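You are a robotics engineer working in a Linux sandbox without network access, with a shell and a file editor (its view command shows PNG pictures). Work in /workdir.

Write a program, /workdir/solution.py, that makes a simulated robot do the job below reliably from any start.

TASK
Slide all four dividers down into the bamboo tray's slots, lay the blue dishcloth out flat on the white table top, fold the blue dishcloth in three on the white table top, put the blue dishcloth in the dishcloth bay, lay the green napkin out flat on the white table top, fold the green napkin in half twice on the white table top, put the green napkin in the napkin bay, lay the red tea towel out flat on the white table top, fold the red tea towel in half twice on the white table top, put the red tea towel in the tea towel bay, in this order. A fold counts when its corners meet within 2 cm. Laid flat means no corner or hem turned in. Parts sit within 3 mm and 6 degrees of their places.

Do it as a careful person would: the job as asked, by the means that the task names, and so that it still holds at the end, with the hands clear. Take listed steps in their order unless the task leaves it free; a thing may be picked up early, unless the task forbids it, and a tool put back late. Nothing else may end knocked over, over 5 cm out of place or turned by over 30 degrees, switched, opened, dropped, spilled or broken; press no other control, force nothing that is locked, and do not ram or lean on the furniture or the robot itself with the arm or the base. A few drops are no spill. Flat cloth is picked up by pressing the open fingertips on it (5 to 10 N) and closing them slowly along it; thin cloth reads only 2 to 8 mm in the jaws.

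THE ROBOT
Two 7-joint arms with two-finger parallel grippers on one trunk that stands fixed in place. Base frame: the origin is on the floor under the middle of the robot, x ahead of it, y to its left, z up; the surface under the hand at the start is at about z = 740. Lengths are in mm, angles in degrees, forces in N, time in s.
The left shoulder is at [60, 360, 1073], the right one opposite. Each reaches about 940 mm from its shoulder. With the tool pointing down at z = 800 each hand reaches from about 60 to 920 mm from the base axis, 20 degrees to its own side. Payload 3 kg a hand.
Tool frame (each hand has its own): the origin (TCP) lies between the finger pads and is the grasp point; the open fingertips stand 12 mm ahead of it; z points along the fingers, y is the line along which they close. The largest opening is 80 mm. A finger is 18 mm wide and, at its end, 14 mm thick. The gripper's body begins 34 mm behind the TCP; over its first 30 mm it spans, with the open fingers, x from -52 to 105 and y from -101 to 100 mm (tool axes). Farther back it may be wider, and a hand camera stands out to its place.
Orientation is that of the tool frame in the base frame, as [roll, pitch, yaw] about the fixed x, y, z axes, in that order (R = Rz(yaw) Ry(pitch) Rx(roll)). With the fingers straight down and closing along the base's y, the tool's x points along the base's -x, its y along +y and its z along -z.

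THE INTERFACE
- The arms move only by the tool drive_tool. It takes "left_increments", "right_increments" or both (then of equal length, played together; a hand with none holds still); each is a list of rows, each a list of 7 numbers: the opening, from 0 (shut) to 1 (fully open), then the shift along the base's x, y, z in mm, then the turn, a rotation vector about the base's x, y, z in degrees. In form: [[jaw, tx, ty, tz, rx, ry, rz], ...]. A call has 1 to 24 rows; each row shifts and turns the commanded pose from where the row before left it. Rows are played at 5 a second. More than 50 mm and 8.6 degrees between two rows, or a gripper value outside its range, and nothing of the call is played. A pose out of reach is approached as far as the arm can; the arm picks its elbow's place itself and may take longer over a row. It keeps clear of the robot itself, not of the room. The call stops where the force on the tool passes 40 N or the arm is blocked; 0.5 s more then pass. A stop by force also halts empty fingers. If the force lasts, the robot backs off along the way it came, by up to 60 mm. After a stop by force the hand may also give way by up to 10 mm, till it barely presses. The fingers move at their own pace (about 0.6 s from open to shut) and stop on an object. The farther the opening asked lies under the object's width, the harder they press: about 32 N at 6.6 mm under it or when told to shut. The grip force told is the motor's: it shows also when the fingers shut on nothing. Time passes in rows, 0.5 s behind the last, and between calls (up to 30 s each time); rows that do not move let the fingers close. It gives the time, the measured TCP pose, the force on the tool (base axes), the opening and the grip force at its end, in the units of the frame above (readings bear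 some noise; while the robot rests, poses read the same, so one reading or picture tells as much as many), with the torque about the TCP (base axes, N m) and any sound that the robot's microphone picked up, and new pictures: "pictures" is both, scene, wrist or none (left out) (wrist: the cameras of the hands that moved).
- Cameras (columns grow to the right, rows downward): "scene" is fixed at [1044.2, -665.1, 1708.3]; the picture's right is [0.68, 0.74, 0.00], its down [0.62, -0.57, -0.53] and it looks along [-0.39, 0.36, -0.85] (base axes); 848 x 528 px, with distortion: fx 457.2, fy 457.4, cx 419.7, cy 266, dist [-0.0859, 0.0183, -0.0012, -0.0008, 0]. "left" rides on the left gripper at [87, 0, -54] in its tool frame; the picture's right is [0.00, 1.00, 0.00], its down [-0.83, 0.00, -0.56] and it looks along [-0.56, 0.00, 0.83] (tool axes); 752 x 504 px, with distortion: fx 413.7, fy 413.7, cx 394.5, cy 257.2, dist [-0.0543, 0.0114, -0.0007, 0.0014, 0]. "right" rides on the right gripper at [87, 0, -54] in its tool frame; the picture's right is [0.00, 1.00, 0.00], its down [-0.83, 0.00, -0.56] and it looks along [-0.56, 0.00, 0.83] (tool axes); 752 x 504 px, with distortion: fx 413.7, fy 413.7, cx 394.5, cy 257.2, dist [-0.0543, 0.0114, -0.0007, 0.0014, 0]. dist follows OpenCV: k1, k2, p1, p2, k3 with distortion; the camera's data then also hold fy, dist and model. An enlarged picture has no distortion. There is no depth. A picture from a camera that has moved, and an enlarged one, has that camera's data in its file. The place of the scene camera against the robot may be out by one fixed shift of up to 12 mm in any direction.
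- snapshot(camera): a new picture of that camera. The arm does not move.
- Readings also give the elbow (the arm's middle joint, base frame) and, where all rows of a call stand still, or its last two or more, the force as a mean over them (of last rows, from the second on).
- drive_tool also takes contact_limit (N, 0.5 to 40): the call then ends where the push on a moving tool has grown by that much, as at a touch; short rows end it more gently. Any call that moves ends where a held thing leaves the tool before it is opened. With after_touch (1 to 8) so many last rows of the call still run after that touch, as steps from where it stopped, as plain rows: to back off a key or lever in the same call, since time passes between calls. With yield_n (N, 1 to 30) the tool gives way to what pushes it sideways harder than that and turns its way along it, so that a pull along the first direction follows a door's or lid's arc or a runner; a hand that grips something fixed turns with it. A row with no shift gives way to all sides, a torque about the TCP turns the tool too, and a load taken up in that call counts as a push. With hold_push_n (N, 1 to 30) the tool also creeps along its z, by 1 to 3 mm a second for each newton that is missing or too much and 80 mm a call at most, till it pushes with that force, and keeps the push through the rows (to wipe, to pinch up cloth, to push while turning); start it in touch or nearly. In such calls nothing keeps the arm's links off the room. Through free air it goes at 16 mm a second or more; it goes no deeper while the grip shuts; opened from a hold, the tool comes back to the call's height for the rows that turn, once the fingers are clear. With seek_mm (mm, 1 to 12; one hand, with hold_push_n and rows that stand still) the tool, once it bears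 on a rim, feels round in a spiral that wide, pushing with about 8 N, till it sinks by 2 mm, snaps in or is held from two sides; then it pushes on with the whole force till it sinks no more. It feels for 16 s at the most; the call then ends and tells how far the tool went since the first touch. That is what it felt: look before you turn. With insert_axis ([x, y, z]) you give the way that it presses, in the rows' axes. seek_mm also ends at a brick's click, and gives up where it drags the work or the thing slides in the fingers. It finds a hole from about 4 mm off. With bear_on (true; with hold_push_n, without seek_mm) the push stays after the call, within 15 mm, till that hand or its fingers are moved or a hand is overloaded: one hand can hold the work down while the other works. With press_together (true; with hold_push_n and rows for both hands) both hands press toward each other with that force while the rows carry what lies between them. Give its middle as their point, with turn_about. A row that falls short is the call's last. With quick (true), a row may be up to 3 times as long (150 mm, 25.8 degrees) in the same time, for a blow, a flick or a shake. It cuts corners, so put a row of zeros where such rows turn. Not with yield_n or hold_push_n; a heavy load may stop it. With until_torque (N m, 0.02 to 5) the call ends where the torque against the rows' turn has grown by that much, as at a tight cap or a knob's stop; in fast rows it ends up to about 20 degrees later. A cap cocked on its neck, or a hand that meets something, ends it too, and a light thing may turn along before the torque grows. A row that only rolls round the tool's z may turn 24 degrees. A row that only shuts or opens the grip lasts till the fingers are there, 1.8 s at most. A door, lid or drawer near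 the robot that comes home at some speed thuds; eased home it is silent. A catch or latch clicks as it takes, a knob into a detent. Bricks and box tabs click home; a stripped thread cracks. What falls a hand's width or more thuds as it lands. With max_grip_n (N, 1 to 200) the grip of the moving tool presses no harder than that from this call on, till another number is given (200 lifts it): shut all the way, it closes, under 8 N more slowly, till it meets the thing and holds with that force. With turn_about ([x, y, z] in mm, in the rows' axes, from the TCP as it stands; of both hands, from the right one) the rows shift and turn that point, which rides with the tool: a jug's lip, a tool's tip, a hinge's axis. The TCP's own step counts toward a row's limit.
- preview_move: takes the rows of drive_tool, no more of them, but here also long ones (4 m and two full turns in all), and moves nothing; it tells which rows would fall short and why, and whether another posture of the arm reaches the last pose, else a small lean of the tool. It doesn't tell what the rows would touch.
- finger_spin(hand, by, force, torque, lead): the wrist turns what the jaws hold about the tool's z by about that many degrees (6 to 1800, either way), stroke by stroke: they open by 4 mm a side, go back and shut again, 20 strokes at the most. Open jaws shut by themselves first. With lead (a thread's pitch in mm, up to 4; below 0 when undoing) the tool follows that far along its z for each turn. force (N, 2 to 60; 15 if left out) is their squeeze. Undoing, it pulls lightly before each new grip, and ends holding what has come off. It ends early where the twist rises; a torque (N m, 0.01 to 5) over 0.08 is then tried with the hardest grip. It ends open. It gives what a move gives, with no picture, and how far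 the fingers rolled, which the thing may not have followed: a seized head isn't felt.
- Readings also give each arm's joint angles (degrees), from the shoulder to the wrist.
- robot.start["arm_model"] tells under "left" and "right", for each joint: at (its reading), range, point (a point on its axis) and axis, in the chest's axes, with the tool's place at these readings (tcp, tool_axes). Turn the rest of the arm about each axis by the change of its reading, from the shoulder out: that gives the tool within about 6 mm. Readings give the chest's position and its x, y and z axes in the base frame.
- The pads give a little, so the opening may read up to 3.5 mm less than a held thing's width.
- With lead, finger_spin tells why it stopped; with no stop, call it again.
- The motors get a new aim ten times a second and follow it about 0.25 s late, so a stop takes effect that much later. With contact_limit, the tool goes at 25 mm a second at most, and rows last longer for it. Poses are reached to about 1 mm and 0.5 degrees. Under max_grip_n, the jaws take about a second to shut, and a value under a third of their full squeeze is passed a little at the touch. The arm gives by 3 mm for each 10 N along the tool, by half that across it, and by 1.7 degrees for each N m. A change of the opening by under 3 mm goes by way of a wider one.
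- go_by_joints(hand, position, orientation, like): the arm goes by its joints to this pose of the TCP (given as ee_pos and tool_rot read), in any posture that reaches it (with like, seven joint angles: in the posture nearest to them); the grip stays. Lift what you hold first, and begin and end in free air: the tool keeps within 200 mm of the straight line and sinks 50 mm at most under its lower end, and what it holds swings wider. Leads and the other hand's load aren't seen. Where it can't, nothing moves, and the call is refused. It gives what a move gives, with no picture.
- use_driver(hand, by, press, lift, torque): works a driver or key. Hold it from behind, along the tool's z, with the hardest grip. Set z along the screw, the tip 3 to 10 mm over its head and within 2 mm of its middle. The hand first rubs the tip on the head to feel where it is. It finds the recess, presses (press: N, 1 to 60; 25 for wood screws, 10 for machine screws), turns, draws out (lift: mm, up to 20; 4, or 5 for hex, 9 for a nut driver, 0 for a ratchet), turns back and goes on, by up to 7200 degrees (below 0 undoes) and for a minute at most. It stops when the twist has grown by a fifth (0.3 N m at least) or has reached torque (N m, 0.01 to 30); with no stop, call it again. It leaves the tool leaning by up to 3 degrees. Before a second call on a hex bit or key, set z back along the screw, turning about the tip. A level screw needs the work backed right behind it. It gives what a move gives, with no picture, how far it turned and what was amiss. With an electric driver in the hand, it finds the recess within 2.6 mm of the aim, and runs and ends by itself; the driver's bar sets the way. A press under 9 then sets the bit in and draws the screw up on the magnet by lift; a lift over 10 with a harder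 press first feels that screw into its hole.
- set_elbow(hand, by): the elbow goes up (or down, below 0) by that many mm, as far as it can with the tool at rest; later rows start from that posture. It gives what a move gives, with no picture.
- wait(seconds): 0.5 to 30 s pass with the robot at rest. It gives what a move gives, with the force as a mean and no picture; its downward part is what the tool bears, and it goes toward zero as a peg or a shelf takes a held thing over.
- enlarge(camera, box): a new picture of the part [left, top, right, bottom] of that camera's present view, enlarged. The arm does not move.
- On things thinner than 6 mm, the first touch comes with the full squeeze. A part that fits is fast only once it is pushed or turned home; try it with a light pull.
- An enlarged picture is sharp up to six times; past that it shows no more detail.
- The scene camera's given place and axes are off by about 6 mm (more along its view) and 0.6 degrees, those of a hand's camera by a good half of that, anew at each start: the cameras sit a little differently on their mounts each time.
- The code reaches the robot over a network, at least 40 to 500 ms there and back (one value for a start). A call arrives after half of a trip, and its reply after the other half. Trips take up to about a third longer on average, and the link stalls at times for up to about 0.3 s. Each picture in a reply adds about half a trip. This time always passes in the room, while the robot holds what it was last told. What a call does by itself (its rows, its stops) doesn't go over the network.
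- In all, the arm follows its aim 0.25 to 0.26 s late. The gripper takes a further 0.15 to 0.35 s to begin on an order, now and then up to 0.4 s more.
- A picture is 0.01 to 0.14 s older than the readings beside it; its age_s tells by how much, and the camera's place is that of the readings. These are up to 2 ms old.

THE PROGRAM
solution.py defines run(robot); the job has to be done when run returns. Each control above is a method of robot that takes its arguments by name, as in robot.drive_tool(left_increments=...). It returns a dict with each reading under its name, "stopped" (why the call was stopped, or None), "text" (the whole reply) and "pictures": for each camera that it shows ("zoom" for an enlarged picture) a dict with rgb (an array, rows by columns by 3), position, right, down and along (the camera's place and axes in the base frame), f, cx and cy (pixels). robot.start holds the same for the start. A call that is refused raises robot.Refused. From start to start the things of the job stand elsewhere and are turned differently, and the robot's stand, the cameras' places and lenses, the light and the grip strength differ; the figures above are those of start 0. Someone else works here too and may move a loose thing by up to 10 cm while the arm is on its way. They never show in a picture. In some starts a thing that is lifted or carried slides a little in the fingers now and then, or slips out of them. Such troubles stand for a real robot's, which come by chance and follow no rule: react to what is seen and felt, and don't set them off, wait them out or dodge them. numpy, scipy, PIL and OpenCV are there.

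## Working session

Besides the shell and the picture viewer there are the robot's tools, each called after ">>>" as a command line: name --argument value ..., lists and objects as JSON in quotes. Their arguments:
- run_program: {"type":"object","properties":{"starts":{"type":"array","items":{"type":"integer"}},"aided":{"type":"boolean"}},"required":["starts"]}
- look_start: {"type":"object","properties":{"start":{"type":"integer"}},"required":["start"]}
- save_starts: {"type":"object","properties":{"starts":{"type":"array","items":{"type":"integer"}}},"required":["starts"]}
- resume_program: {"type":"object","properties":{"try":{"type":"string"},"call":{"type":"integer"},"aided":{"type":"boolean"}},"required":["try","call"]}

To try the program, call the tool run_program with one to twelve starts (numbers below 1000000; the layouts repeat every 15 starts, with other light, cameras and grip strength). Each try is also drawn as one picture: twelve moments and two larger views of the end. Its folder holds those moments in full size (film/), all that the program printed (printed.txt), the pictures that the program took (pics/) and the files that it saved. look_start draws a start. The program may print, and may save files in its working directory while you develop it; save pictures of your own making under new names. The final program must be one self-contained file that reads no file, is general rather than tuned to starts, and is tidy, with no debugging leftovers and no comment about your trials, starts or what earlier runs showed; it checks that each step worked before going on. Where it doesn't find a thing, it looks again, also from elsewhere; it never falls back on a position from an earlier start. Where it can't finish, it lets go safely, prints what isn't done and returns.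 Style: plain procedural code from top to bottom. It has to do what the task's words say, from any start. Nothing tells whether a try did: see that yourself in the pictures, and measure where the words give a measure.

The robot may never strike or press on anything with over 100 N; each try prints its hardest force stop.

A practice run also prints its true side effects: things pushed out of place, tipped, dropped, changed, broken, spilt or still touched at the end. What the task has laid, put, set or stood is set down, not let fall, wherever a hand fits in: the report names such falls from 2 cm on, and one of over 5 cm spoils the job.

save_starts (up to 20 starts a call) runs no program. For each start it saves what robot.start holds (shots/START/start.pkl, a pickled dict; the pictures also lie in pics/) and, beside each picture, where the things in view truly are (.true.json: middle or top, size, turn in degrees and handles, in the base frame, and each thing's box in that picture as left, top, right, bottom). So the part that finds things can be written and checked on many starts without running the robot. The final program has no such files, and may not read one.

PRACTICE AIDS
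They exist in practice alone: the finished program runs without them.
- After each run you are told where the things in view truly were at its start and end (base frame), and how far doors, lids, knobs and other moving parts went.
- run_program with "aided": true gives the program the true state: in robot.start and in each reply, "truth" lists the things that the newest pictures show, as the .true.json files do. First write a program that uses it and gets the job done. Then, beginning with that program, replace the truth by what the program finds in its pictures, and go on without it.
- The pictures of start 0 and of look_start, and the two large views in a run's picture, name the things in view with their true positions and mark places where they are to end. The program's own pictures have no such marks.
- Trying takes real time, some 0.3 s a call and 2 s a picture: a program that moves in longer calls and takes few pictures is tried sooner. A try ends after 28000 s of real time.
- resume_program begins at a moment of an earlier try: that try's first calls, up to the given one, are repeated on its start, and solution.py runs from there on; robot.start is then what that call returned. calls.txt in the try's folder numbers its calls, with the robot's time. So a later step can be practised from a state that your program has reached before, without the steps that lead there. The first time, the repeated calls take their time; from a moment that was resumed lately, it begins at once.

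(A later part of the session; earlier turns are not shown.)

>>> run_program --starts '[15,16,17,18,19,21,22,23,25,26,27,28]'

```text
start 15: the program ran to its end; ended at 152 s after 73 calls; force stops 0; side effects: none; picture: runs/007_start15/film.png
truly, at the start (base frame, mm): tray divider middle [514.0, -163.0, 760.0], turned -85.0 degrees; tray divider middle [582.0, -229.0, 760.0], turned -83.0 degrees; tray divider middle [654.0, -225.0, 760.0], turned -91.0 degrees; tray divider middle [829.0, -235.0, 760.0], turned 128.0 degrees; blue dishcloth middle [560.0, 104.0, 755.0]; white table top top [820.0, -200.0, 740.0], turned -90.0 degrees; dishcloth bay top [575.0, -555.0, 745.0], turned -90.0 degrees; green napkin middle [815.0, 99.0, 756.0]; napkin bay top [725.0, -555.0, 745.0], turned -90.0 degrees; red tea towel middle [696.0, 326.0, 766.0]; tea towel bay top [902.0, -555.0, 745.0], turned -90.0 degrees
truly, at the end (base frame, mm): tray divider middle [523.0, -564.0, 765.0], turned -88.0 degrees; tray divider middle [650.0, -560.0, 765.0], turned -88.0 degrees; tray divider middle [824.0, -555.0, 765.0], turned -88.0 degrees; tray divider middle [1004.0, -549.0, 765.0], turned 92.0 degrees; blue dishcloth middle [560.0, 104.0, 755.0]; white table top top [820.0, -200.0, 740.0], turned -90.0 degrees; dishcloth bay top [587.0, -562.0, 745.0], turned -88.0 degrees; green napkin middle [815.0, 99.0, 756.0]; napkin bay top [737.0, -558.0, 745.0], turned -88.0 degrees; red tea towel middle [696.0, 326.0, 766.0]; tea towel bay top [913.0, -552.0, 745.0], turned -88.0 degrees

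start 16: the program ran to its end; ended at 246 s after 116 calls; force stops 0; side effects: none; picture: runs/007_start16/film.png
truly, at the start (base frame, mm): tray divider middle [525.0, -196.0, 760.0], turned 85.0 degrees; tray divider middle [595.0, -228.0, 760.0], turned -86.0 degrees; tray divider middle [659.0, -128.0, 760.0], turned -90.0 degrees; tray divider middle [874.0, -220.0, 760.0], turned 86.0 degrees; blue dishcloth middle [569.0, 85.0, 755.0]; white table top top [820.0, -200.0, 740.0], turned -90.0 degrees; dishcloth bay top [575.0, -555.0, 745.0], turned -90.0 degrees; green napkin middle [833.0, 88.0, 758.0]; napkin bay top [725.0, -555.0, 745.0], turned -90.0 degrees; red tea towel middle [669.0, 342.0, 758.0]; tea towel bay top [902.0, -555.0, 745.0], turned -90.0 degrees
truly, at the end (base frame, mm): tray divider middle [516.0, -558.0, 765.0], turned 90.0 degrees; tray divider middle [687.0, -498.0, 777.0], turned -81.0 degrees; tray divider middle [643.0, -558.0, 765.0], turned -90.0 degrees; tray divider middle [816.0, -558.0, 765.0], turned 90.0 degrees; blue dishcloth middle [569.0, 85.0, 755.0]; white table top top [820.0, -200.0, 740.0], turned -90.0 degrees; dishcloth bay top [579.0, -558.0, 745.0], turned -90.0 degrees; green napkin middle [833.0, 88.0, 758.0]; napkin bay top [729.0, -558.0, 745.0], turned -90.0 degrees; red tea towel middle [669.0, 342.0, 758.0]; tea towel bay top [905.0, -557.0, 745.0], turned -90.0 degrees

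start 17: the program ran to its end; ended at 280 s after 122 calls; force stops 0; side effects: none; picture: runs/007_start17/film.png
truly, at the start (base frame, mm): tray divider middle [552.0, -233.0, 760.0], turned -100.0 degrees; tray divider middle [643.0, -226.0, 760.0], turned -91.0 degrees; tray divider middle [706.0, -232.0, 760.0], turned -77.0 degrees; tray divider middle [844.0, -189.0, 760.0], turned 68.0 degrees; blue dishcloth middle [557.0, 93.0, 754.0]; white table top top [820.0, -200.0, 740.0], turned -90.0 degrees; dishcloth bay top [575.0, -555.0, 745.0], turned -90.0 degrees; green napkin middle [814.0, 87.0, 755.0]; napkin bay top [725.0, -555.0, 745.0], turned -90.0 degrees; red tea towel middle [684.0, 306.0, 759.0]; tea towel bay top [902.0, -555.0, 745.0], turned -90.0 degrees; bamboo drawer tray middle [752.0, -555.0, 763.0], turned -90.0 degrees
truly, at the end (base frame, mm): tray divider middle [513.0, -556.0, 765.0], turned -90.0 degrees; tray divider middle [639.0, -555.0, 765.0], turned -90.0 degrees; tray divider middle [813.0, -555.0, 765.0], turned -90.0 degrees; tray divider middle [723.0, -179.0, 760.0], turned 68.0 degrees; blue dishcloth middle [557.0, 93.0, 754.0]; white table top top [820.0, -200.0, 740.0], turned -90.0 degrees; dishcloth bay top [576.0, -555.0, 745.0], turned -90.0 degrees; green napkin middle [814.0, 87.0, 755.0]; napkin bay top [726.0, -555.0, 745.0], turned -90.0 degrees; red tea towel middle [684.0, 306.0, 759.0]; tea towel bay top [902.0, -555.0, 745.0], turned -90.0 degrees

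start 18: the program ran to its end; ended at 544 s after 236 calls; force stops 0; side effects: none; picture: runs/007_start18/film.png
truly, at the start (base frame, mm): tray divider middle [541.0, -120.0, 760.0], turned -78.0 degrees; tray divider middle [614.0, -92.0, 760.0], turned -92.0 degrees; tray divider middle [669.0, -19.0, 760.0], turned 87.0 degrees; tray divider middle [838.0, -93.0, 760.0], turned -64.0 degrees; blue dishcloth middle [570.0, 202.0, 756.0]; white table top top [820.0, -100.0, 740.0], turned -90.0 degrees; dishcloth bay top [575.0, -455.0, 745.0], turned -90.0 degrees; green napkin middle [791.0, 194.0, 757.0]; napkin bay top [725.0, -455.0, 745.0], turned -90.0 degrees; red tea towel middle [697.0, 456.0, 760.0]; tea towel bay top [902.0, -455.0, 745.0], turned -90.0 degrees; bamboo drawer tray middle [752.0, -455.0, 763.0], turned -90.0 degrees
truly, at the end (base frame, mm): tray divider middle [514.0, -384.0, 779.0], turned -80.0 degrees; tray divider middle [601.0, -82.0, 761.0], turned -90.0 degrees; tray divider middle [669.0, -19.0, 760.0], turned 87.0 degrees; tray divider middle [838.0, -93.0, 760.0], turned -64.0 degrees; blue dishcloth middle [570.0, 202.0, 756.0]; white table top top [820.0, -100.0, 740.0], turned -90.0 degrees; dishcloth bay top [566.0, -456.0, 745.0], turned -91.0 degrees; green napkin middle [791.0, 194.0, 757.0]; napkin bay top [716.0, -458.0, 745.0], turned -91.0 degrees; red tea towel middle [697.0, 456.0, 760.0]; tea towel bay top [893.0, -460.0, 745.0], turned -91.0 degrees

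start 19: the program ran to its end; ended at 172 s after 79 calls; force stops 1, the hardest at 44 N; side effects: wl tray was pushed out of place; picture: runs/007_start19/film.png
truly, at the start (base frame, mm): tray divider middle [543.0, -125.0, 760.0], turned 101.0 degrees; tray divider middle [653.0, -8.0, 760.0], turned -85.0 degrees; tray divider middle [880.0, -132.0, 760.0], turned 75.0 degrees; tray divider middle [764.0, -117.0, 760.0], turned -99.0 degrees; blue dishcloth middle [558.0, 220.0, 754.0]; white table top top [820.0, -100.0, 740.0], turned -90.0 degrees; dishcloth bay top [575.0, -455.0, 745.0], turned -90.0 degrees; green napkin middle [827.0, 188.0, 755.0]; napkin bay top [725.0, -455.0, 745.0], turned -90.0 degrees; red tea towel middle [676.0, 466.0, 760.0]; tea towel bay top [902.0, -455.0, 745.0], turned -90.0 degrees; bamboo drawer tray middle [752.0, -455.0, 763.0], turned -90.0 degrees
truly, at the end (base frame, mm): tray divider middle [350.0, -447.0, 765.0], turned 89.0 degrees; tray divider middle [477.0, -450.0, 765.0], turned -91.0 degrees; tray divider middle [830.0, -454.0, 765.0], turned 89.0 degrees; tray divider middle [650.0, -451.0, 765.0], turned -91.0 degrees; blue dishcloth middle [558.0, 220.0, 754.0]; white table top top [820.0, -100.0, 740.0], turned -90.0 degrees; dishcloth bay top [414.0, -448.0, 745.0], turned -91.0 degrees; green napkin middle [827.0, 188.0, 755.0]; napkin bay top [564.0, -450.0, 745.0], turned -91.0 degrees; red tea towel middle [676.0, 466.0, 760.0]; tea towel bay top [740.0, -453.0, 745.0], turned -91.0 degrees

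start 21: the program ran to its end; ended at 253 s after 107 calls; force stops 0; side effects: none; picture: runs/007_start21/film.png
truly, at the start (base frame, mm): tray divider middle [546.0, -111.0, 760.0], turned -90.0 degrees; tray divider middle [592.0, -90.0, 760.0], turned -86.0 degrees; tray divider middle [672.0, -117.0, 760.0], turned 106.0 degrees; tray divider middle [787.0, -122.0, 760.0], turned 94.0 degrees; blue dishcloth middle [570.0, 202.0, 756.0]; white table top top [820.0, -100.0, 740.0], turned -90.0 degrees; dishcloth bay top [575.0, -455.0, 745.0], turned -90.0 degrees; green napkin middle [791.0, 194.0, 757.0]; napkin bay top [725.0, -455.0, 745.0], turned -90.0 degrees; red tea towel middle [682.0, 435.0, 761.0]; tea towel bay top [902.0, -455.0, 745.0], turned -90.0 degrees; bamboo drawer tray middle [752.0, -455.0, 763.0], turned -90.0 degrees
truly, at the end (base frame, mm): tray divider middle [519.0, -448.0, 765.0], turned -91.0 degrees; tray divider middle [646.0, -449.0, 765.0], turned -91.0 degrees; tray divider middle [819.0, -451.0, 765.0], turned 89.0 degrees; tray divider middle [999.0, -452.0, 765.0], turned 89.0 degrees; blue dishcloth middle [570.0, 202.0, 756.0]; white table top top [820.0, -100.0, 740.0], turned -90.0 degrees; dishcloth bay top [582.0, -449.0, 745.0], turned -91.0 degrees; green napkin middle [791.0, 194.0, 757.0]; napkin bay top [732.0, -450.0, 745.0], turned -91.0 degrees; red tea towel middle [682.0, 435.0, 761.0]; tea towel bay top [909.0, -452.0, 745.0], turned -91.0 degrees

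start 22: the program ran to its end; ended at 193 s after 79 calls; force stops 1, the hardest at 44 N; side effects: wl tray was pushed out of place; picture: runs/007_start22/film.png
truly, at the start (base frame, mm): tray divider middle [542.0, -163.0, 760.0], turned -100.0 degrees; tray divider middle [637.0, -81.0, 760.0], turned -93.0 degrees; tray divider middle [835.0, -141.0, 760.0], turned -89.0 degrees; tray divider middle [715.0, -115.0, 760.0], turned -91.0 degrees; blue dishcloth middle [554.0, 134.0, 755.0]; white table top top [820.0, -150.0, 740.0], turned -90.0 degrees; dishcloth bay top [575.0, -505.0, 745.0], turned -90.0 degrees; green napkin middle [803.0, 166.0, 759.0]; napkin bay top [725.0, -505.0, 745.0], turned -90.0 degrees; red tea towel middle [648.0, 387.0, 761.0]; tea towel bay top [902.0, -505.0, 745.0], turned -90.0 degrees; bamboo drawer tray middle [752.0, -505.0, 763.0], turned -90.0 degrees
truly, at the end (base frame, mm): tray divider middle [347.0, -507.0, 765.0], turned -90.0 degrees; tray divider middle [473.0, -506.0, 765.0], turned -90.0 degrees; tray divider middle [827.0, -503.0, 765.0], turned -90.0 degrees; tray divider middle [647.0, -504.0, 765.0], turned -90.0 degrees; blue dishcloth middle [554.0, 134.0, 755.0]; white table top top [820.0, -150.0, 740.0], turned -90.0 degrees; dishcloth bay top [410.0, -507.0, 745.0], turned -90.0 degrees; green napkin middle [803.0, 166.0, 759.0]; napkin bay top [560.0, -506.0, 745.0], turned -90.0 degrees; red tea towel middle [648.0, 387.0, 761.0]; tea towel bay top [737.0, -504.0, 745.0], turned -90.0 degrees; bamboo drawer tray middle [587.0, -505.0, 763.0], turned -90.0 degrees

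start 23: the program ran to its end; ended at 578 s after 238 calls; force stops 0; side effects: wl tray was pushed out of place; picture: runs/007_start23/film.png
truly, at the start (base frame, mm): tray divider middle [537.0, -195.0, 760.0], turned -102.0 degrees; tray divider middle [627.0, -202.0, 760.0], turned -96.0 degrees; tray divider middle [675.0, -210.0, 760.0], turned -90.0 degrees; tray divider middle [869.0, -225.0, 760.0], turned -109.0 degrees; blue dishcloth middle [570.0, 102.0, 756.0]; white table top top [820.0, -200.0, 740.0], turned -90.0 degrees; dishcloth bay top [575.0, -555.0, 745.0], turned -90.0 degrees; green napkin middle [791.0, 94.0, 757.0]; napkin bay top [725.0, -555.0, 745.0], turned -90.0 degrees; red tea towel middle [736.0, 334.0, 761.0]; tea towel bay top [902.0, -555.0, 745.0], turned -90.0 degrees
truly, at the end (base frame, mm): tray divider middle [408.0, -592.0, 765.0], turned -82.0 degrees; tray divider middle [512.0, -573.0, 772.0], turned -69.0 degrees; tray divider middle [683.0, -208.0, 761.0], turned -90.0 degrees; tray divider middle [869.0, -225.0, 760.0], turned -109.0 degrees; blue dishcloth middle [570.0, 102.0, 756.0]; white table top top [820.0, -200.0, 740.0], turned -90.0 degrees; dishcloth bay top [471.0, -584.0, 745.0], turned -82.0 degrees; green napkin middle [791.0, 94.0, 757.0]; napkin bay top [620.0, -564.0, 745.0], turned -82.0 degrees; red tea towel middle [736.0, 334.0, 761.0]; tea towel bay top [794.0, -541.0, 745.0], turned -82.0 degrees

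start 25: the program ran to its end; ended at 146 s after 71 calls; force stops 1, the hardest at 45 N; side effects: wl tray was pushed out of place; picture: runs/007_start25/film.png
truly, at the start (base frame, mm): tray divider middle [531.0, -115.0, 760.0], turned 73.0 degrees; tray divider middle [626.0, -103.0, 760.0], turned -93.0 degrees; tray divider middle [681.0, -104.0, 760.0], turned -89.0 degrees; tray divider middle [745.0, -119.0, 760.0], turned 98.0 degrees; blue dishcloth middle [570.0, 202.0, 756.0]; white table top top [820.0, -100.0, 740.0], turned -90.0 degrees; dishcloth bay top [575.0, -455.0, 745.0], turned -90.0 degrees; green napkin middle [803.0, 169.0, 753.0]; napkin bay top [725.0, -455.0, 745.0], turned -90.0 degrees; red tea towel middle [734.0, 408.0, 758.0]; tea towel bay top [902.0, -455.0, 745.0], turned -90.0 degrees
truly, at the end (base frame, mm): tray divider middle [355.0, -456.0, 765.0], turned 91.0 degrees; tray divider middle [482.0, -455.0, 765.0], turned -89.0 degrees; tray divider middle [654.0, -454.0, 765.0], turned -90.0 degrees; tray divider middle [835.0, -453.0, 765.0], turned 90.0 degrees; blue dishcloth middle [570.0, 202.0, 756.0]; white table top top [820.0, -100.0, 740.0], turned -90.0 degrees; dishcloth bay top [418.0, -456.0, 745.0], turned -90.0 degrees; green napkin middle [803.0, 169.0, 753.0]; napkin bay top [568.0, -454.0, 745.0], turned -90.0 degrees; red tea towel middle [734.0, 408.0, 758.0]; tea towel bay top [744.0, -453.0, 745.0], turned -90.0 degrees

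start 26: the program ran to its end; ended at 199 s after 81 calls; force stops 0; side effects: none; picture: runs/007_start26/film.png
truly, at the start (base frame, mm): tray divider middle [757.0, -124.0, 760.0], turned -69.0 degrees; tray divider middle [559.0, -124.0, 760.0], turned 106.0 degrees; tray divider middle [675.0, -110.0, 760.0], turned -90.0 degrees; tray divider middle [643.0, -96.0, 760.0], turned -91.0 degrees; blue dishcloth middle [570.0, 202.0, 756.0]; white table top top [820.0, -100.0, 740.0], turned -90.0 degrees; dishcloth bay top [575.0, -455.0, 745.0], turned -90.0 degrees; green napkin middle [791.0, 194.0, 757.0]; napkin bay top [725.0, -455.0, 745.0], turned -90.0 degrees; red tea towel middle [743.0, 432.0, 761.0]; tea towel bay top [902.0, -455.0, 745.0], turned -90.0 degrees; bamboo drawer tray middle [752.0, -455.0, 763.0], turned -90.0 degrees
truly, at the end (base frame, mm): tray divider middle [757.0, -124.0, 760.0], turned -69.0 degrees; tray divider middle [520.0, -238.0, 779.0], turned 91.0 degrees; tray divider middle [675.0, -110.0, 760.0], turned -90.0 degrees; tray divider middle [643.0, -96.0, 760.0], turned -91.0 degrees; blue dishcloth middle [570.0, 202.0, 756.0]; white table top top [820.0, -100.0, 740.0], turned -90.0 degrees; dishcloth bay top [576.0, -453.0, 745.0], turned -90.0 degrees; green napkin middle [791.0, 194.0, 757.0]; napkin bay top [726.0, -454.0, 745.0], turned -90.0 degrees; red tea towel middle [743.0, 432.0, 761.0]; tea towel bay top [902.0, -454.0, 745.0], turned -90.0 degrees

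start 27: the program ran to its end; ended at 217 s after 95 calls; force stops 0; side effects: none; picture: runs/007_start27/film.png
truly, at the start (base frame, mm): tray divider middle [561.0, -186.0, 760.0], turned -83.0 degrees; tray divider middle [617.0, -148.0, 760.0], turned -91.0 degrees; tray divider middle [664.0, -155.0, 760.0], turned -95.0 degrees; tray divider middle [851.0, -221.0, 760.0], turned -108.0 degrees; blue dishcloth middle [554.0, 93.0, 755.0]; white table top top [820.0, -200.0, 740.0], turned -90.0 degrees; dishcloth bay top [575.0, -555.0, 745.0], turned -90.0 degrees; green napkin middle [811.0, 87.0, 756.0]; napkin bay top [725.0, -555.0, 745.0], turned -90.0 degrees; red tea towel middle [661.0, 354.0, 760.0]; tea towel bay top [902.0, -555.0, 745.0], turned -90.0 degrees
truly, at the end (base frame, mm): tray divider middle [514.0, -554.0, 765.0], turned -90.0 degrees; tray divider middle [635.0, -149.0, 746.0], turned -95.0 degrees; tray divider middle [641.0, -555.0, 765.0], turned -90.0 degrees; tray divider middle [851.0, -221.0, 760.0], turned -108.0 degrees; blue dishcloth middle [554.0, 93.0, 755.0]; white table top top [820.0, -200.0, 740.0], turned -90.0 degrees; dishcloth bay top [577.0, -554.0, 745.0], turned -90.0 degrees; green napkin middle [811.0, 87.0, 756.0]; napkin bay top [727.0, -554.0, 745.0], turned -90.0 degrees; red tea towel middle [661.0, 354.0, 760.0]; tea towel bay top [904.0, -555.0, 745.0], turned -90.0 degrees

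start 28: the program ran to its end; ended at 183 s after 68 calls; force stops 0; side effects: none; picture: runs/007_start28/film.png
truly, at the start (base frame, mm): tray divider middle [510.0, -120.0, 760.0], turned -90.0 degrees; tray divider middle [598.0, -109.0, 760.0], turned 68.0 degrees; tray divider middle [475.0, -126.0, 760.0], turned -92.0 degrees; tray divider middle [700.0, -131.0, 760.0], turned -91.0 degrees; blue dishcloth middle [585.0, 197.0, 755.0]; white table top top [820.0, -100.0, 740.0], turned -90.0 degrees; dishcloth bay top [575.0, -455.0, 745.0], turned -90.0 degrees; green napkin middle [835.0, 185.0, 758.0]; napkin bay top [725.0, -455.0, 745.0], turned -90.0 degrees; red tea towel middle [695.0, 436.0, 759.0]; tea towel bay top [902.0, -455.0, 745.0], turned -90.0 degrees
truly, at the end (base frame, mm): tray divider middle [510.0, -120.0, 760.0], turned -90.0 degrees; tray divider middle [598.0, -109.0, 760.0], turned 68.0 degrees; tray divider middle [475.0, -126.0, 760.0], turned -92.0 degrees; tray divider middle [700.0, -131.0, 760.0], turned -91.0 degrees; blue dishcloth middle [585.0, 197.0, 755.0]; white table top top [820.0, -100.0, 740.0], turned -90.0 degrees; dishcloth bay top [575.0, -455.0, 745.0], turned -90.0 degrees; green napkin middle [835.0, 185.0, 758.0]; napkin bay top [725.0, -455.0, 745.0], turned -90.0 degrees; red tea towel middle [695.0, 436.0, 759.0]; tea towel bay top [902.0, -455.0, 745.0], turned -90.0 degrees
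```

```bash
cd /workdir; for s in 15 16 17 18 19 21; do echo "== $s"; cut -c1-170 runs/007_start$s/notes.txt | head -50; done
```

```text
== 15
[5] calibrated [ 752.45 -554.55    0.23] 427 [-0.77  0.88 -4.57  0.16 -0.02 -0.31]
[5] lettering [np.float32(0.32547086), np.float32(0.17748335)] 460.0
[7] loose [[513.9, -163.2, 94.9], [654.7, -224.0, 89.3], [582.7, -228.9, 96.8], [829.5, -234.3, 128.3]]
[8] tray [ 752.5  -554.86    0.29] [-0.42, -0.1, 0.05, -0.34]
[9] pick [ 513.81 -162.64   95.03] 68 10 34.0
[10]    again [-0.3   0.67 -0.35] 51 5
[18] insert 0 [ -9.9 -16.3  -0.5]
[20] tray [ 754.   -555.59    0.47] [0.3, -0.08, 0.05, -0.32]
[21] pick [ 581.91 -229.11   96.84] 63 5 34.0
[22]    again [-0.18  0.47 -0.1 ] 51 5
[30] insert 1 [-10.5 -14.9  -0.1]
[32] tray [ 754.71 -555.89    0.59] [0.29, 0.33, 0.05, -0.33]
[33] pick [ 653.77 -224.49   89.26] 68 10 34.0
[34]    again [ 0.04 -0.58 -0.13] 47 5
[42] insert 2 [-12.8 -18.8  -0.2]
[49] tray [ 574.88 -557.74    1.31] [0.32, 0.57, 0.25, -0.31]
[50] pick [ 828.84 -235.39  128.41] 63 5 34.0
[51]    again [-0.29 -0.16 -0.15] 51 5
[59] insert 3 [-11.8 -16.7   0.3]
[67] tray [ 742.58 -557.5     2.04] [-0.31, -0.22, 0.41, 0.93]
[67] done True 10.435621795
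[71] left 485 [-14.62  -3.04   1.45  -0.81   0.27   0.09]
== 16
[5] calibrated [ 752.35 -555.26    0.11] 438 [-1.15 -1.98 -0.74 -0.26  0.18 -0.02]
[5] lettering [np.float32(0.26764232), np.float32(0.056952268)] 462.0
[7] loose [[595.6, -227.5, 93.7], [874.8, -219.0, 86.0], [660.3, -127.9, 90.6], [525.6, -196.0, 85.5]]
[8] tray [ 752.7  -554.7     0.09] [-0.36, 0.01, 0.01, -0.2]
[9] pick [ 525.6  -196.12   85.5 ] 68 10 34.0
[10]    again [-0.1  -0.01 -0.1 ] 42 0
[18] insert 0 [-10.2 -14.9  -0.2]
[20] tray [ 755.22 -555.09    0.24] [0.31, 0.01, 0.0, -0.19]
[21] pick [ 594.75 -227.7    93.62] 68 10 34.0
[22]    again [ 0.48 -0.41  0.09] 45 1
[29] loose [[660.2, -127.8, 90.6], [874.8, -218.9, 86.0]]
[30] tray [ 754.89 -555.19    0.23] [0.32, -0.32, 0.0, -0.19]
[31] pick [ 659.7  -127.82   90.61] 78 20 34.0
[32]    again [ 0.44 -0.68 -0.06] 48 5
[40] insert 1 [-4.9 -8.5 27.4]
[46] loose [[660.1, -127.7, 89.9], [874.9, -219.0, 86.0]]
[47] tray [ 754.4  -556.6     0.29] [0.32, -0.36, 0.0, -0.19]
[48] pick [ 659.71 -127.26   90.  ] 78 20 34.0
[49]    again [ 0.48 -0.31 -0.12] 51 5
[57] insert 1 [ -6.7 -12.3  21.6]
[63] loose [[660.3, -129.2, 90.0], [875.1, -219.2, 86.1]]
[64] tray [ 755.75 -556.21    0.35] [0.3, -0.48, 0.0, -0.19]
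[65] pick [ 660.32 -128.86   90.07] 68 10 34.0
[66]    again [ 0.36 -0.17 -0.07] 51 5
[74] insert 1 [-15.2 -18.   -0.2]
[75] fetch [ 875.07 -219.19   86.07] 14 -20
[83] loose [[701.5, -210.4, 86.2]]
[84] tray [ 755.21 -556.53    0.38] [0.3, 0.02, 0.01, -0.19]
[85] pick [ 701.86 -209.73   86.14] 68 10 34.0
[86]    again [-0.38 -0.49  0.03] 49 5
[94] insert 2 [-11.8 -16.9   1.6]
[97] loose []
[99] loose []
[101] loose []
[103] loose []
[105] loose []
[107] loose []
[109] loose []
[110] tray [ 757.16 -556.95    0.24] [0.3, 0.02, 0.42, -0.19]
[110] done False 18.536998903
[114] left 427 [ 7.87 -6.39  8.94 -1.18  0.36  0.41]
== 17
[5] calibrated [ 751.67 -554.76    0.21] 427 [-2.45  2.12  1.05  0.44  0.   -0.12]
[5] lettering [np.float32(0.19093904), np.float32(0.07246886)] 460.0
[7] loose [[551.6, -233.1, 79.8], [643.0, -225.9, 88.9], [844.5, -188.3, 68.3], [705.8, -231.2, 103.0]]
[8] tray [ 752.26 -554.08    0.21] [-0.34, -0.02, 0.01, -0.26]
[9] pick [ 551.62 -233.09   79.73] 62 5 34.0
[10]    again [ 0.21 -0.7   0.09] 49 5
[18] insert 0 [-10.6 -12.9  19.4]
[24] loose [[552.0, -233.4, 90.2], [643.0, -225.7, 88.9], [844.4, -188.5, 68.2], [706.0, -231.4, 103.0]]
[25] tray [ 750.72 -554.98    0.19] [-0.34, -0.01, 0.01, -0.26]
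[26] pick [ 552.27 -233.58   90.21] 61 5 34.0
[27]    again [-0.04  0.18  0.05] 49 5
[35] insert 0 [-12.6 -17.9   0.9]
[37] tray [ 750.72 -554.8     0.38] [0.27, -0.01, 0.02, -0.26]
[38] pick [ 642.74 -234.42   88.82] 50 0 34.0
[40] loose [[643.1, -225.3, 88.9], [844.9, -188.3, 68.2], [706.1, -231.3, 103.0]]
[41] tray [ 751.83 -554.37    0.41] [0.27, -0.01, 0.02, -0.26]
[42] pick [ 642.97 -225.69   88.89] 63 10 34.0
[43]    again [-0.07 -0.05 -0.02] 43 5
[51] insert 1 [-10.6 -13.6  -0.2]
[53] tray [ 751.21 -555.43    0.42] [0.27, 0.41, 0.02, -0.26]
[54] pick [ 708.06 -240.45  102.82] 56 0 34.0
[56] loose [[845.0, -188.1, 68.3], [706.2, -231.3, 103.0]]
[57] tray [ 751.91 -554.      0.37] [0.26, 0.42, 0.01, -0.26]
[58] pick [ 707.59 -239.17  102.84] 56 0 34.0
[60] loose [[844.7, -188.0, 68.3], [706.0, -231.1, 103.0]]
[61] tray [ 753.2  -554.33    0.34] [0.26, 0.44, 0.02, -0.26]
[62] pick [ 708.01 -240.21  102.81] 56 0 34.0
[64] loose [[844.7, -187.8, 68.2], [706.4, -231.1, 102.9]]
[65] tray [ 752.66 -554.57    0.49] [0.27, 0.42, 0.01, -0.26]
[66] pick [ 708.14 -239.78  102.89] 56 0 34.0
[68] loose [[845.2, -187.6, 68.3], [706.4, -231.0, 103.0]]
[69] tray [ 752.09 -554.38    0.34] [0.26, 0.43, 0.02, -0.26]
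[70] pick [ 707.82 -239.86  102.9 ] 56 0 34.0
[72] loose [[844.6, -188.4, 68.2], [706.1, -231.5, 102.9]]
[73] tray [ 751.96 -554.42    0.34] [0.26, 0.42, 0.03, -0.26]
[74] pick [ 707.88 -239.35  102.87] 56 0 34.0
[76] loose [[705.0, -232.0, 102.9], [844.3, -188.7, 68.2]]
[77] tray [ 753.03 -553.4     0.36] [0.25, 0.44, 0.02, -0.26]
[78] pick [ 707.56 -237.91  102.91] 56 0 34.0
[80] loose [[844.6, -188.2, 68.2], [706.1, -231.3, 103.0]]
[81] tray [ 752.19 -553.68    0.36] [0.26, 0.43, 0.03, -0.26]
[82] pick [ 706.37 -233.44  102.84] 63 5 34.0
[83]    again [-0.72  1.81  0.06] 48 5
[91] insert 2 [-10.5 -12.1  20.8]
[97] loose [[844.9, -188.0, 68.3], [706.2, -227.4, 90.2]]
[98] tray [ 751.9  -554.59    0.32] [0.26, 0.44, 0.02, -0.26]
[99] pick [ 705.65 -228.44   90.17] 63 5 34.0
[100]    again [-0.11 -0.73  0.03] 49 5
[108] insert 2 [-10.4 -15.1   0.9]
[109] fetch [ 844.9  -188.04   68.29] 0 -60
== 18
[5] calibrated [ 751.47 -456.28   -0.21] 430 [0.63 0.25 1.82 0.21 0.14 0.2 ]
[5] lettering [np.float32(0.26912048), np.float32(0.12080991)] 460.0
[7] loose [[540.0, -120.0, 101.9], [669.0, -19.8, 86.8], [613.5, -92.5, 87.8], [838.5, -93.5, 115.1]]
[8] tray [ 751.39 -455.45   -0.21] [-0.41, -0.04, 0.08, -0.29]
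[9] pick [ 540.11 -120.81  101.85] 68 10 34.0
[10]    again [ 0.54 -0.85  0.04] 49 5
[17] loose [[613.6, -91.9, 87.7], [669.1, -19.8, 86.9], [838.7, -93.1, 115.1]]
[18] tray [ 751.21 -455.8    -0.27] [-0.73, -0.05, 0.08, -0.28]
[19] pick [613.63 -92.93  87.73] 68 10 34.0
[20]    again [-0.4  -2.13  0.03] 44 4
[28] insert 0 [-3.5 -7.5 20.4]
[34] loose [[613.3, -89.6, 89.3], [668.7, -19.1, 86.8], [838.2, -93.4, 115.2]]
[35] tray [ 751.36 -456.37   -0.27] [-0.89, -0.04, 0.07, -0.29]
[36] pick [613.44 -90.85  89.22] 68 10 34.0
[37]    again [ 0.05 -1.77  0.01] 45 5
[45] insert 0 [-3.1 -3.5 27.4]
[51] loose [[610.1, -91.7, 89.7], [668.9, -19.4, 86.9], [838.4, -93.2, 115.1]]
[52] tray [ 751.75 -456.9    -0.27] [-0.79, -0.05, 0.08, -0.3]
[53] pick [610.16 -93.04  89.7 ] 68 10 34.0
[54]    again [-0.06 -2.57 -0.04] 43 5
[62] insert 0 [-2.8 -4.2 25.7]
[68] loose [[607.7, -91.7, 89.4], [668.7, -19.8, 86.8], [838.2, -93.9, 115.1]]
[69] tray [ 749.   -456.66   -0.36] [-0.77, -0.06, 0.07, -0.29]
[70] pick [607.84 -92.25  89.31] 68 10 34.0
[71]    again [ 0.11 -2.26  0.09] 42 2
[79] insert 0 [-3.7 -3.2 26.9]
[85] loose [[669.1, -19.4, 86.8], [608.4, -90.3, 89.7], [838.4, -93.8, 115.2]]
[86] tray [ 748.98 -457.03   -0.51] [-0.74, -0.04, 0.08, -0.28]
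[87] pick [608.1  -90.35  89.68] 68 10 34.0
[88]    again [ 0.22 -2.76  0.02] 41 1
[96] insert 0 [-1.1 -0.9 27. ]
[102] loose [[608.2, -89.3, 89.5], [837.8, -94.1, 115.1], [668.6, -19.8, 86.8]]
[103] tray [ 747.76 -456.66   -0.55] [-0.72, -0.05, 0.08, -0.29]
[104] pick [608.65 -89.11  89.48] 68 10 34.0
[105]    again [-0.3  -2.21 -0.03] 44 5
[113] insert 0 [-4.  -5.1 29.2]
[119] loose [[606.5, -90.4, 90.1], [668.5, -20.8, 86.8], [837.2, -95.0, 115.0]]
[120] tray [ 746.26 -457.14   -0.65] [-0.73, -0.04, 0.07, -0.28]
[121] pick [606.94 -89.83  90.16] 68 10 34.0
[122]    again [0.1  0.27 0.06] 46 4
[130] insert 0 [-1.8 -3.1 23.8]
[136] loose [[837.5, -94.1, 115.2], [668.5, -19.5, 86.8], [605.5, -88.5, 89.6]]
[137] tray [ 745.32 -457.7    -0.73] [-0.73, -0.04, 0.07, -0.28]
[138] pick [605.76 -88.8   89.65] 68 10 34.0
[139]    again [-0.11 -2.28  0.02] 44 5
[147] insert 0 [-0.6 -2.  27.4]
[153] loose [[606.5, -88.5, 89.7], [668.8, -20.2, 86.8], [837.7, -94.6, 115.1]]
[154] tray [ 745.17 -458.77   -0.82] [-0.65, -0.04, 0.07, -0.28]
[155] pick [606.5  -88.49  89.69] 68 10 34.0
[156]    again [ 0.54 -2.88  0.02] 43 3
== 19
[5] calibrated [ 750.54 -454.36   -0.35] 436 [ 1.93 -2.01 -2.88 -0.13  0.09  0.53]
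[5] lettering [np.float32(0.2520609), np.float32(0.11330847)] 460.0
[7] loose [[541.1, -122.9, 100.6], [878.0, -133.5, 74.8], [762.7, -117.2, 80.4], [653.0, -7.7, 94.5]]
[8] tray [ 751.05 -454.05   -0.34] [-0.44, -0.02, 0.05, -0.29]
[9] pick [ 540.74 -124.05  100.59] 68 10 34.0
[10]    again [-0.34 -1.27 -0.04] 46 5
[18] insert 0 [-10.3 -15.8  -0.2]
[20] tray [ 750.65 -453.52   -0.42] [0.23, -0.02, 0.05, -0.29]
[21] pick [651.82  -7.29  94.62] 68 10 34.0
[22]    again [-0.   -1.71 -0.08] 42 5
[30] insert 1 [-10.4 -13.9   0.9]
[32] tray [ 750.59 -452.16   -0.59] [0.22, 0.45, 0.04, -0.3]
[33] pick [ 762.56 -116.68   80.48] 68 10 34.0
[34]    again [-0.64  0.09 -0.05] 34 0
[42] insert 2 [-13.1 -19.   -0.3]
[43] fetch [ 878.01 -133.47   74.77] 6 -120
[51] loose [[729.3, -124.5, 74.4]]
[57] tray [ 589.01 -448.4    -0.79] [-0.07, 0.37, 0.41, -0.32]
[58] pick [ 729.3  -123.93   74.52] 67 10 34.0
[59]    again [-0.89 -0.13 -0.04] 45 3
[67] insert 3 [-12.  -17.2   1.2]
[73] tray [ 608.   -450.05   -1.21] [0.0, 0.66, -0.06, -0.56]
[73] done True 10.313179902
[77] left 251 [-2.19 -1.99 -3.93  0.07 -0.09  0.35]
== 21
[5] calibrated [ 750.87 -453.02   -0.19] 407 [-0.44 -0.23 -0.25 -0.48  0.17 -0.13]
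[5] lettering [np.float32(0.27617815), np.float32(0.08112899)] 460.0
[7] loose [[544.3, -106.0, 89.5], [591.1, -90.0, 93.6], [786.2, -121.7, 93.7], [670.6, -117.0, 105.6]]
[8] tray [ 749.67 -453.91   -0.2 ] [-0.39, -0.01, 0.03, -0.25]
[9] pick [ 543.97 -110.03   89.41] 61 10 34.0
[10]    again [0.64 4.3  0.33] 42 5
[18] insert 0 [-10.7 -11.5  20.3]
[24] loose [[589.6, -91.6, 93.7], [542.0, -107.7, 90.0], [668.3, -118.4, 105.4], [786.1, -123.2, 93.6]]
[25] tray [ 751.2  -452.11   -0.41] [-0.41, -0.02, 0.02, -0.26]
[26] pick [ 542.83 -106.86   89.82] 63 10 34.0
[27]    again [ 1.26 -2.5   0.17] 44 5
[35] insert 0 [-12.8 -17.7   0.2]
[37] tray [ 749.41 -451.88   -0.46] [0.24, -0.01, 0.03, -0.26]
[38] pick [591.47 -89.25  93.66] 68 10 34.0
[39]    again [ 0.09 -0.13  0.16] 42 0
[47] insert 1 [-13.3 -17.5   0. ]
[49] tray [ 746.36 -454.45   -0.51] [0.29, 0.48, 0.02, -0.27]
[50] pick [ 671.52 -117.99  105.48] 68 10 34.0
[51]    again [-0.14  0.73  0.25] 49 5
[59] insert 2 [-10.6 -14.9   1. ]
[66] tray [ 588.45 -456.95   -0.87] [0.3, 0.46, 0.43, -0.3]
[67] pick [ 787.9  -120.87   93.73] 63 5 34.0
[68]    again [ 0.37 -0.04 -0.11] 44 0
[76] insert 3 [-11.2 -13.   21.8]
[82] loose [[784.9, -123.0, 90.2]]
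[83] tray [ 591.7  -452.37   -0.27] [0.25, 0.46, 0.39, -0.3]
[84] pick [ 787.4  -122.34   90.3 ] 68 10 34.0
[85]    again [-1.58  0.03 -0.07] 40 0
[93] insert 3 [-11.9 -17.    0.4]
[101] tray [ 771.89 -452.52   -0.64] [1.01, 0.85, 0.11, -0.38]
[101] done True 14.405634041
[105] left 344 [-5.61 -6.08 26.96 -2.01  1.17 -1.02]
```

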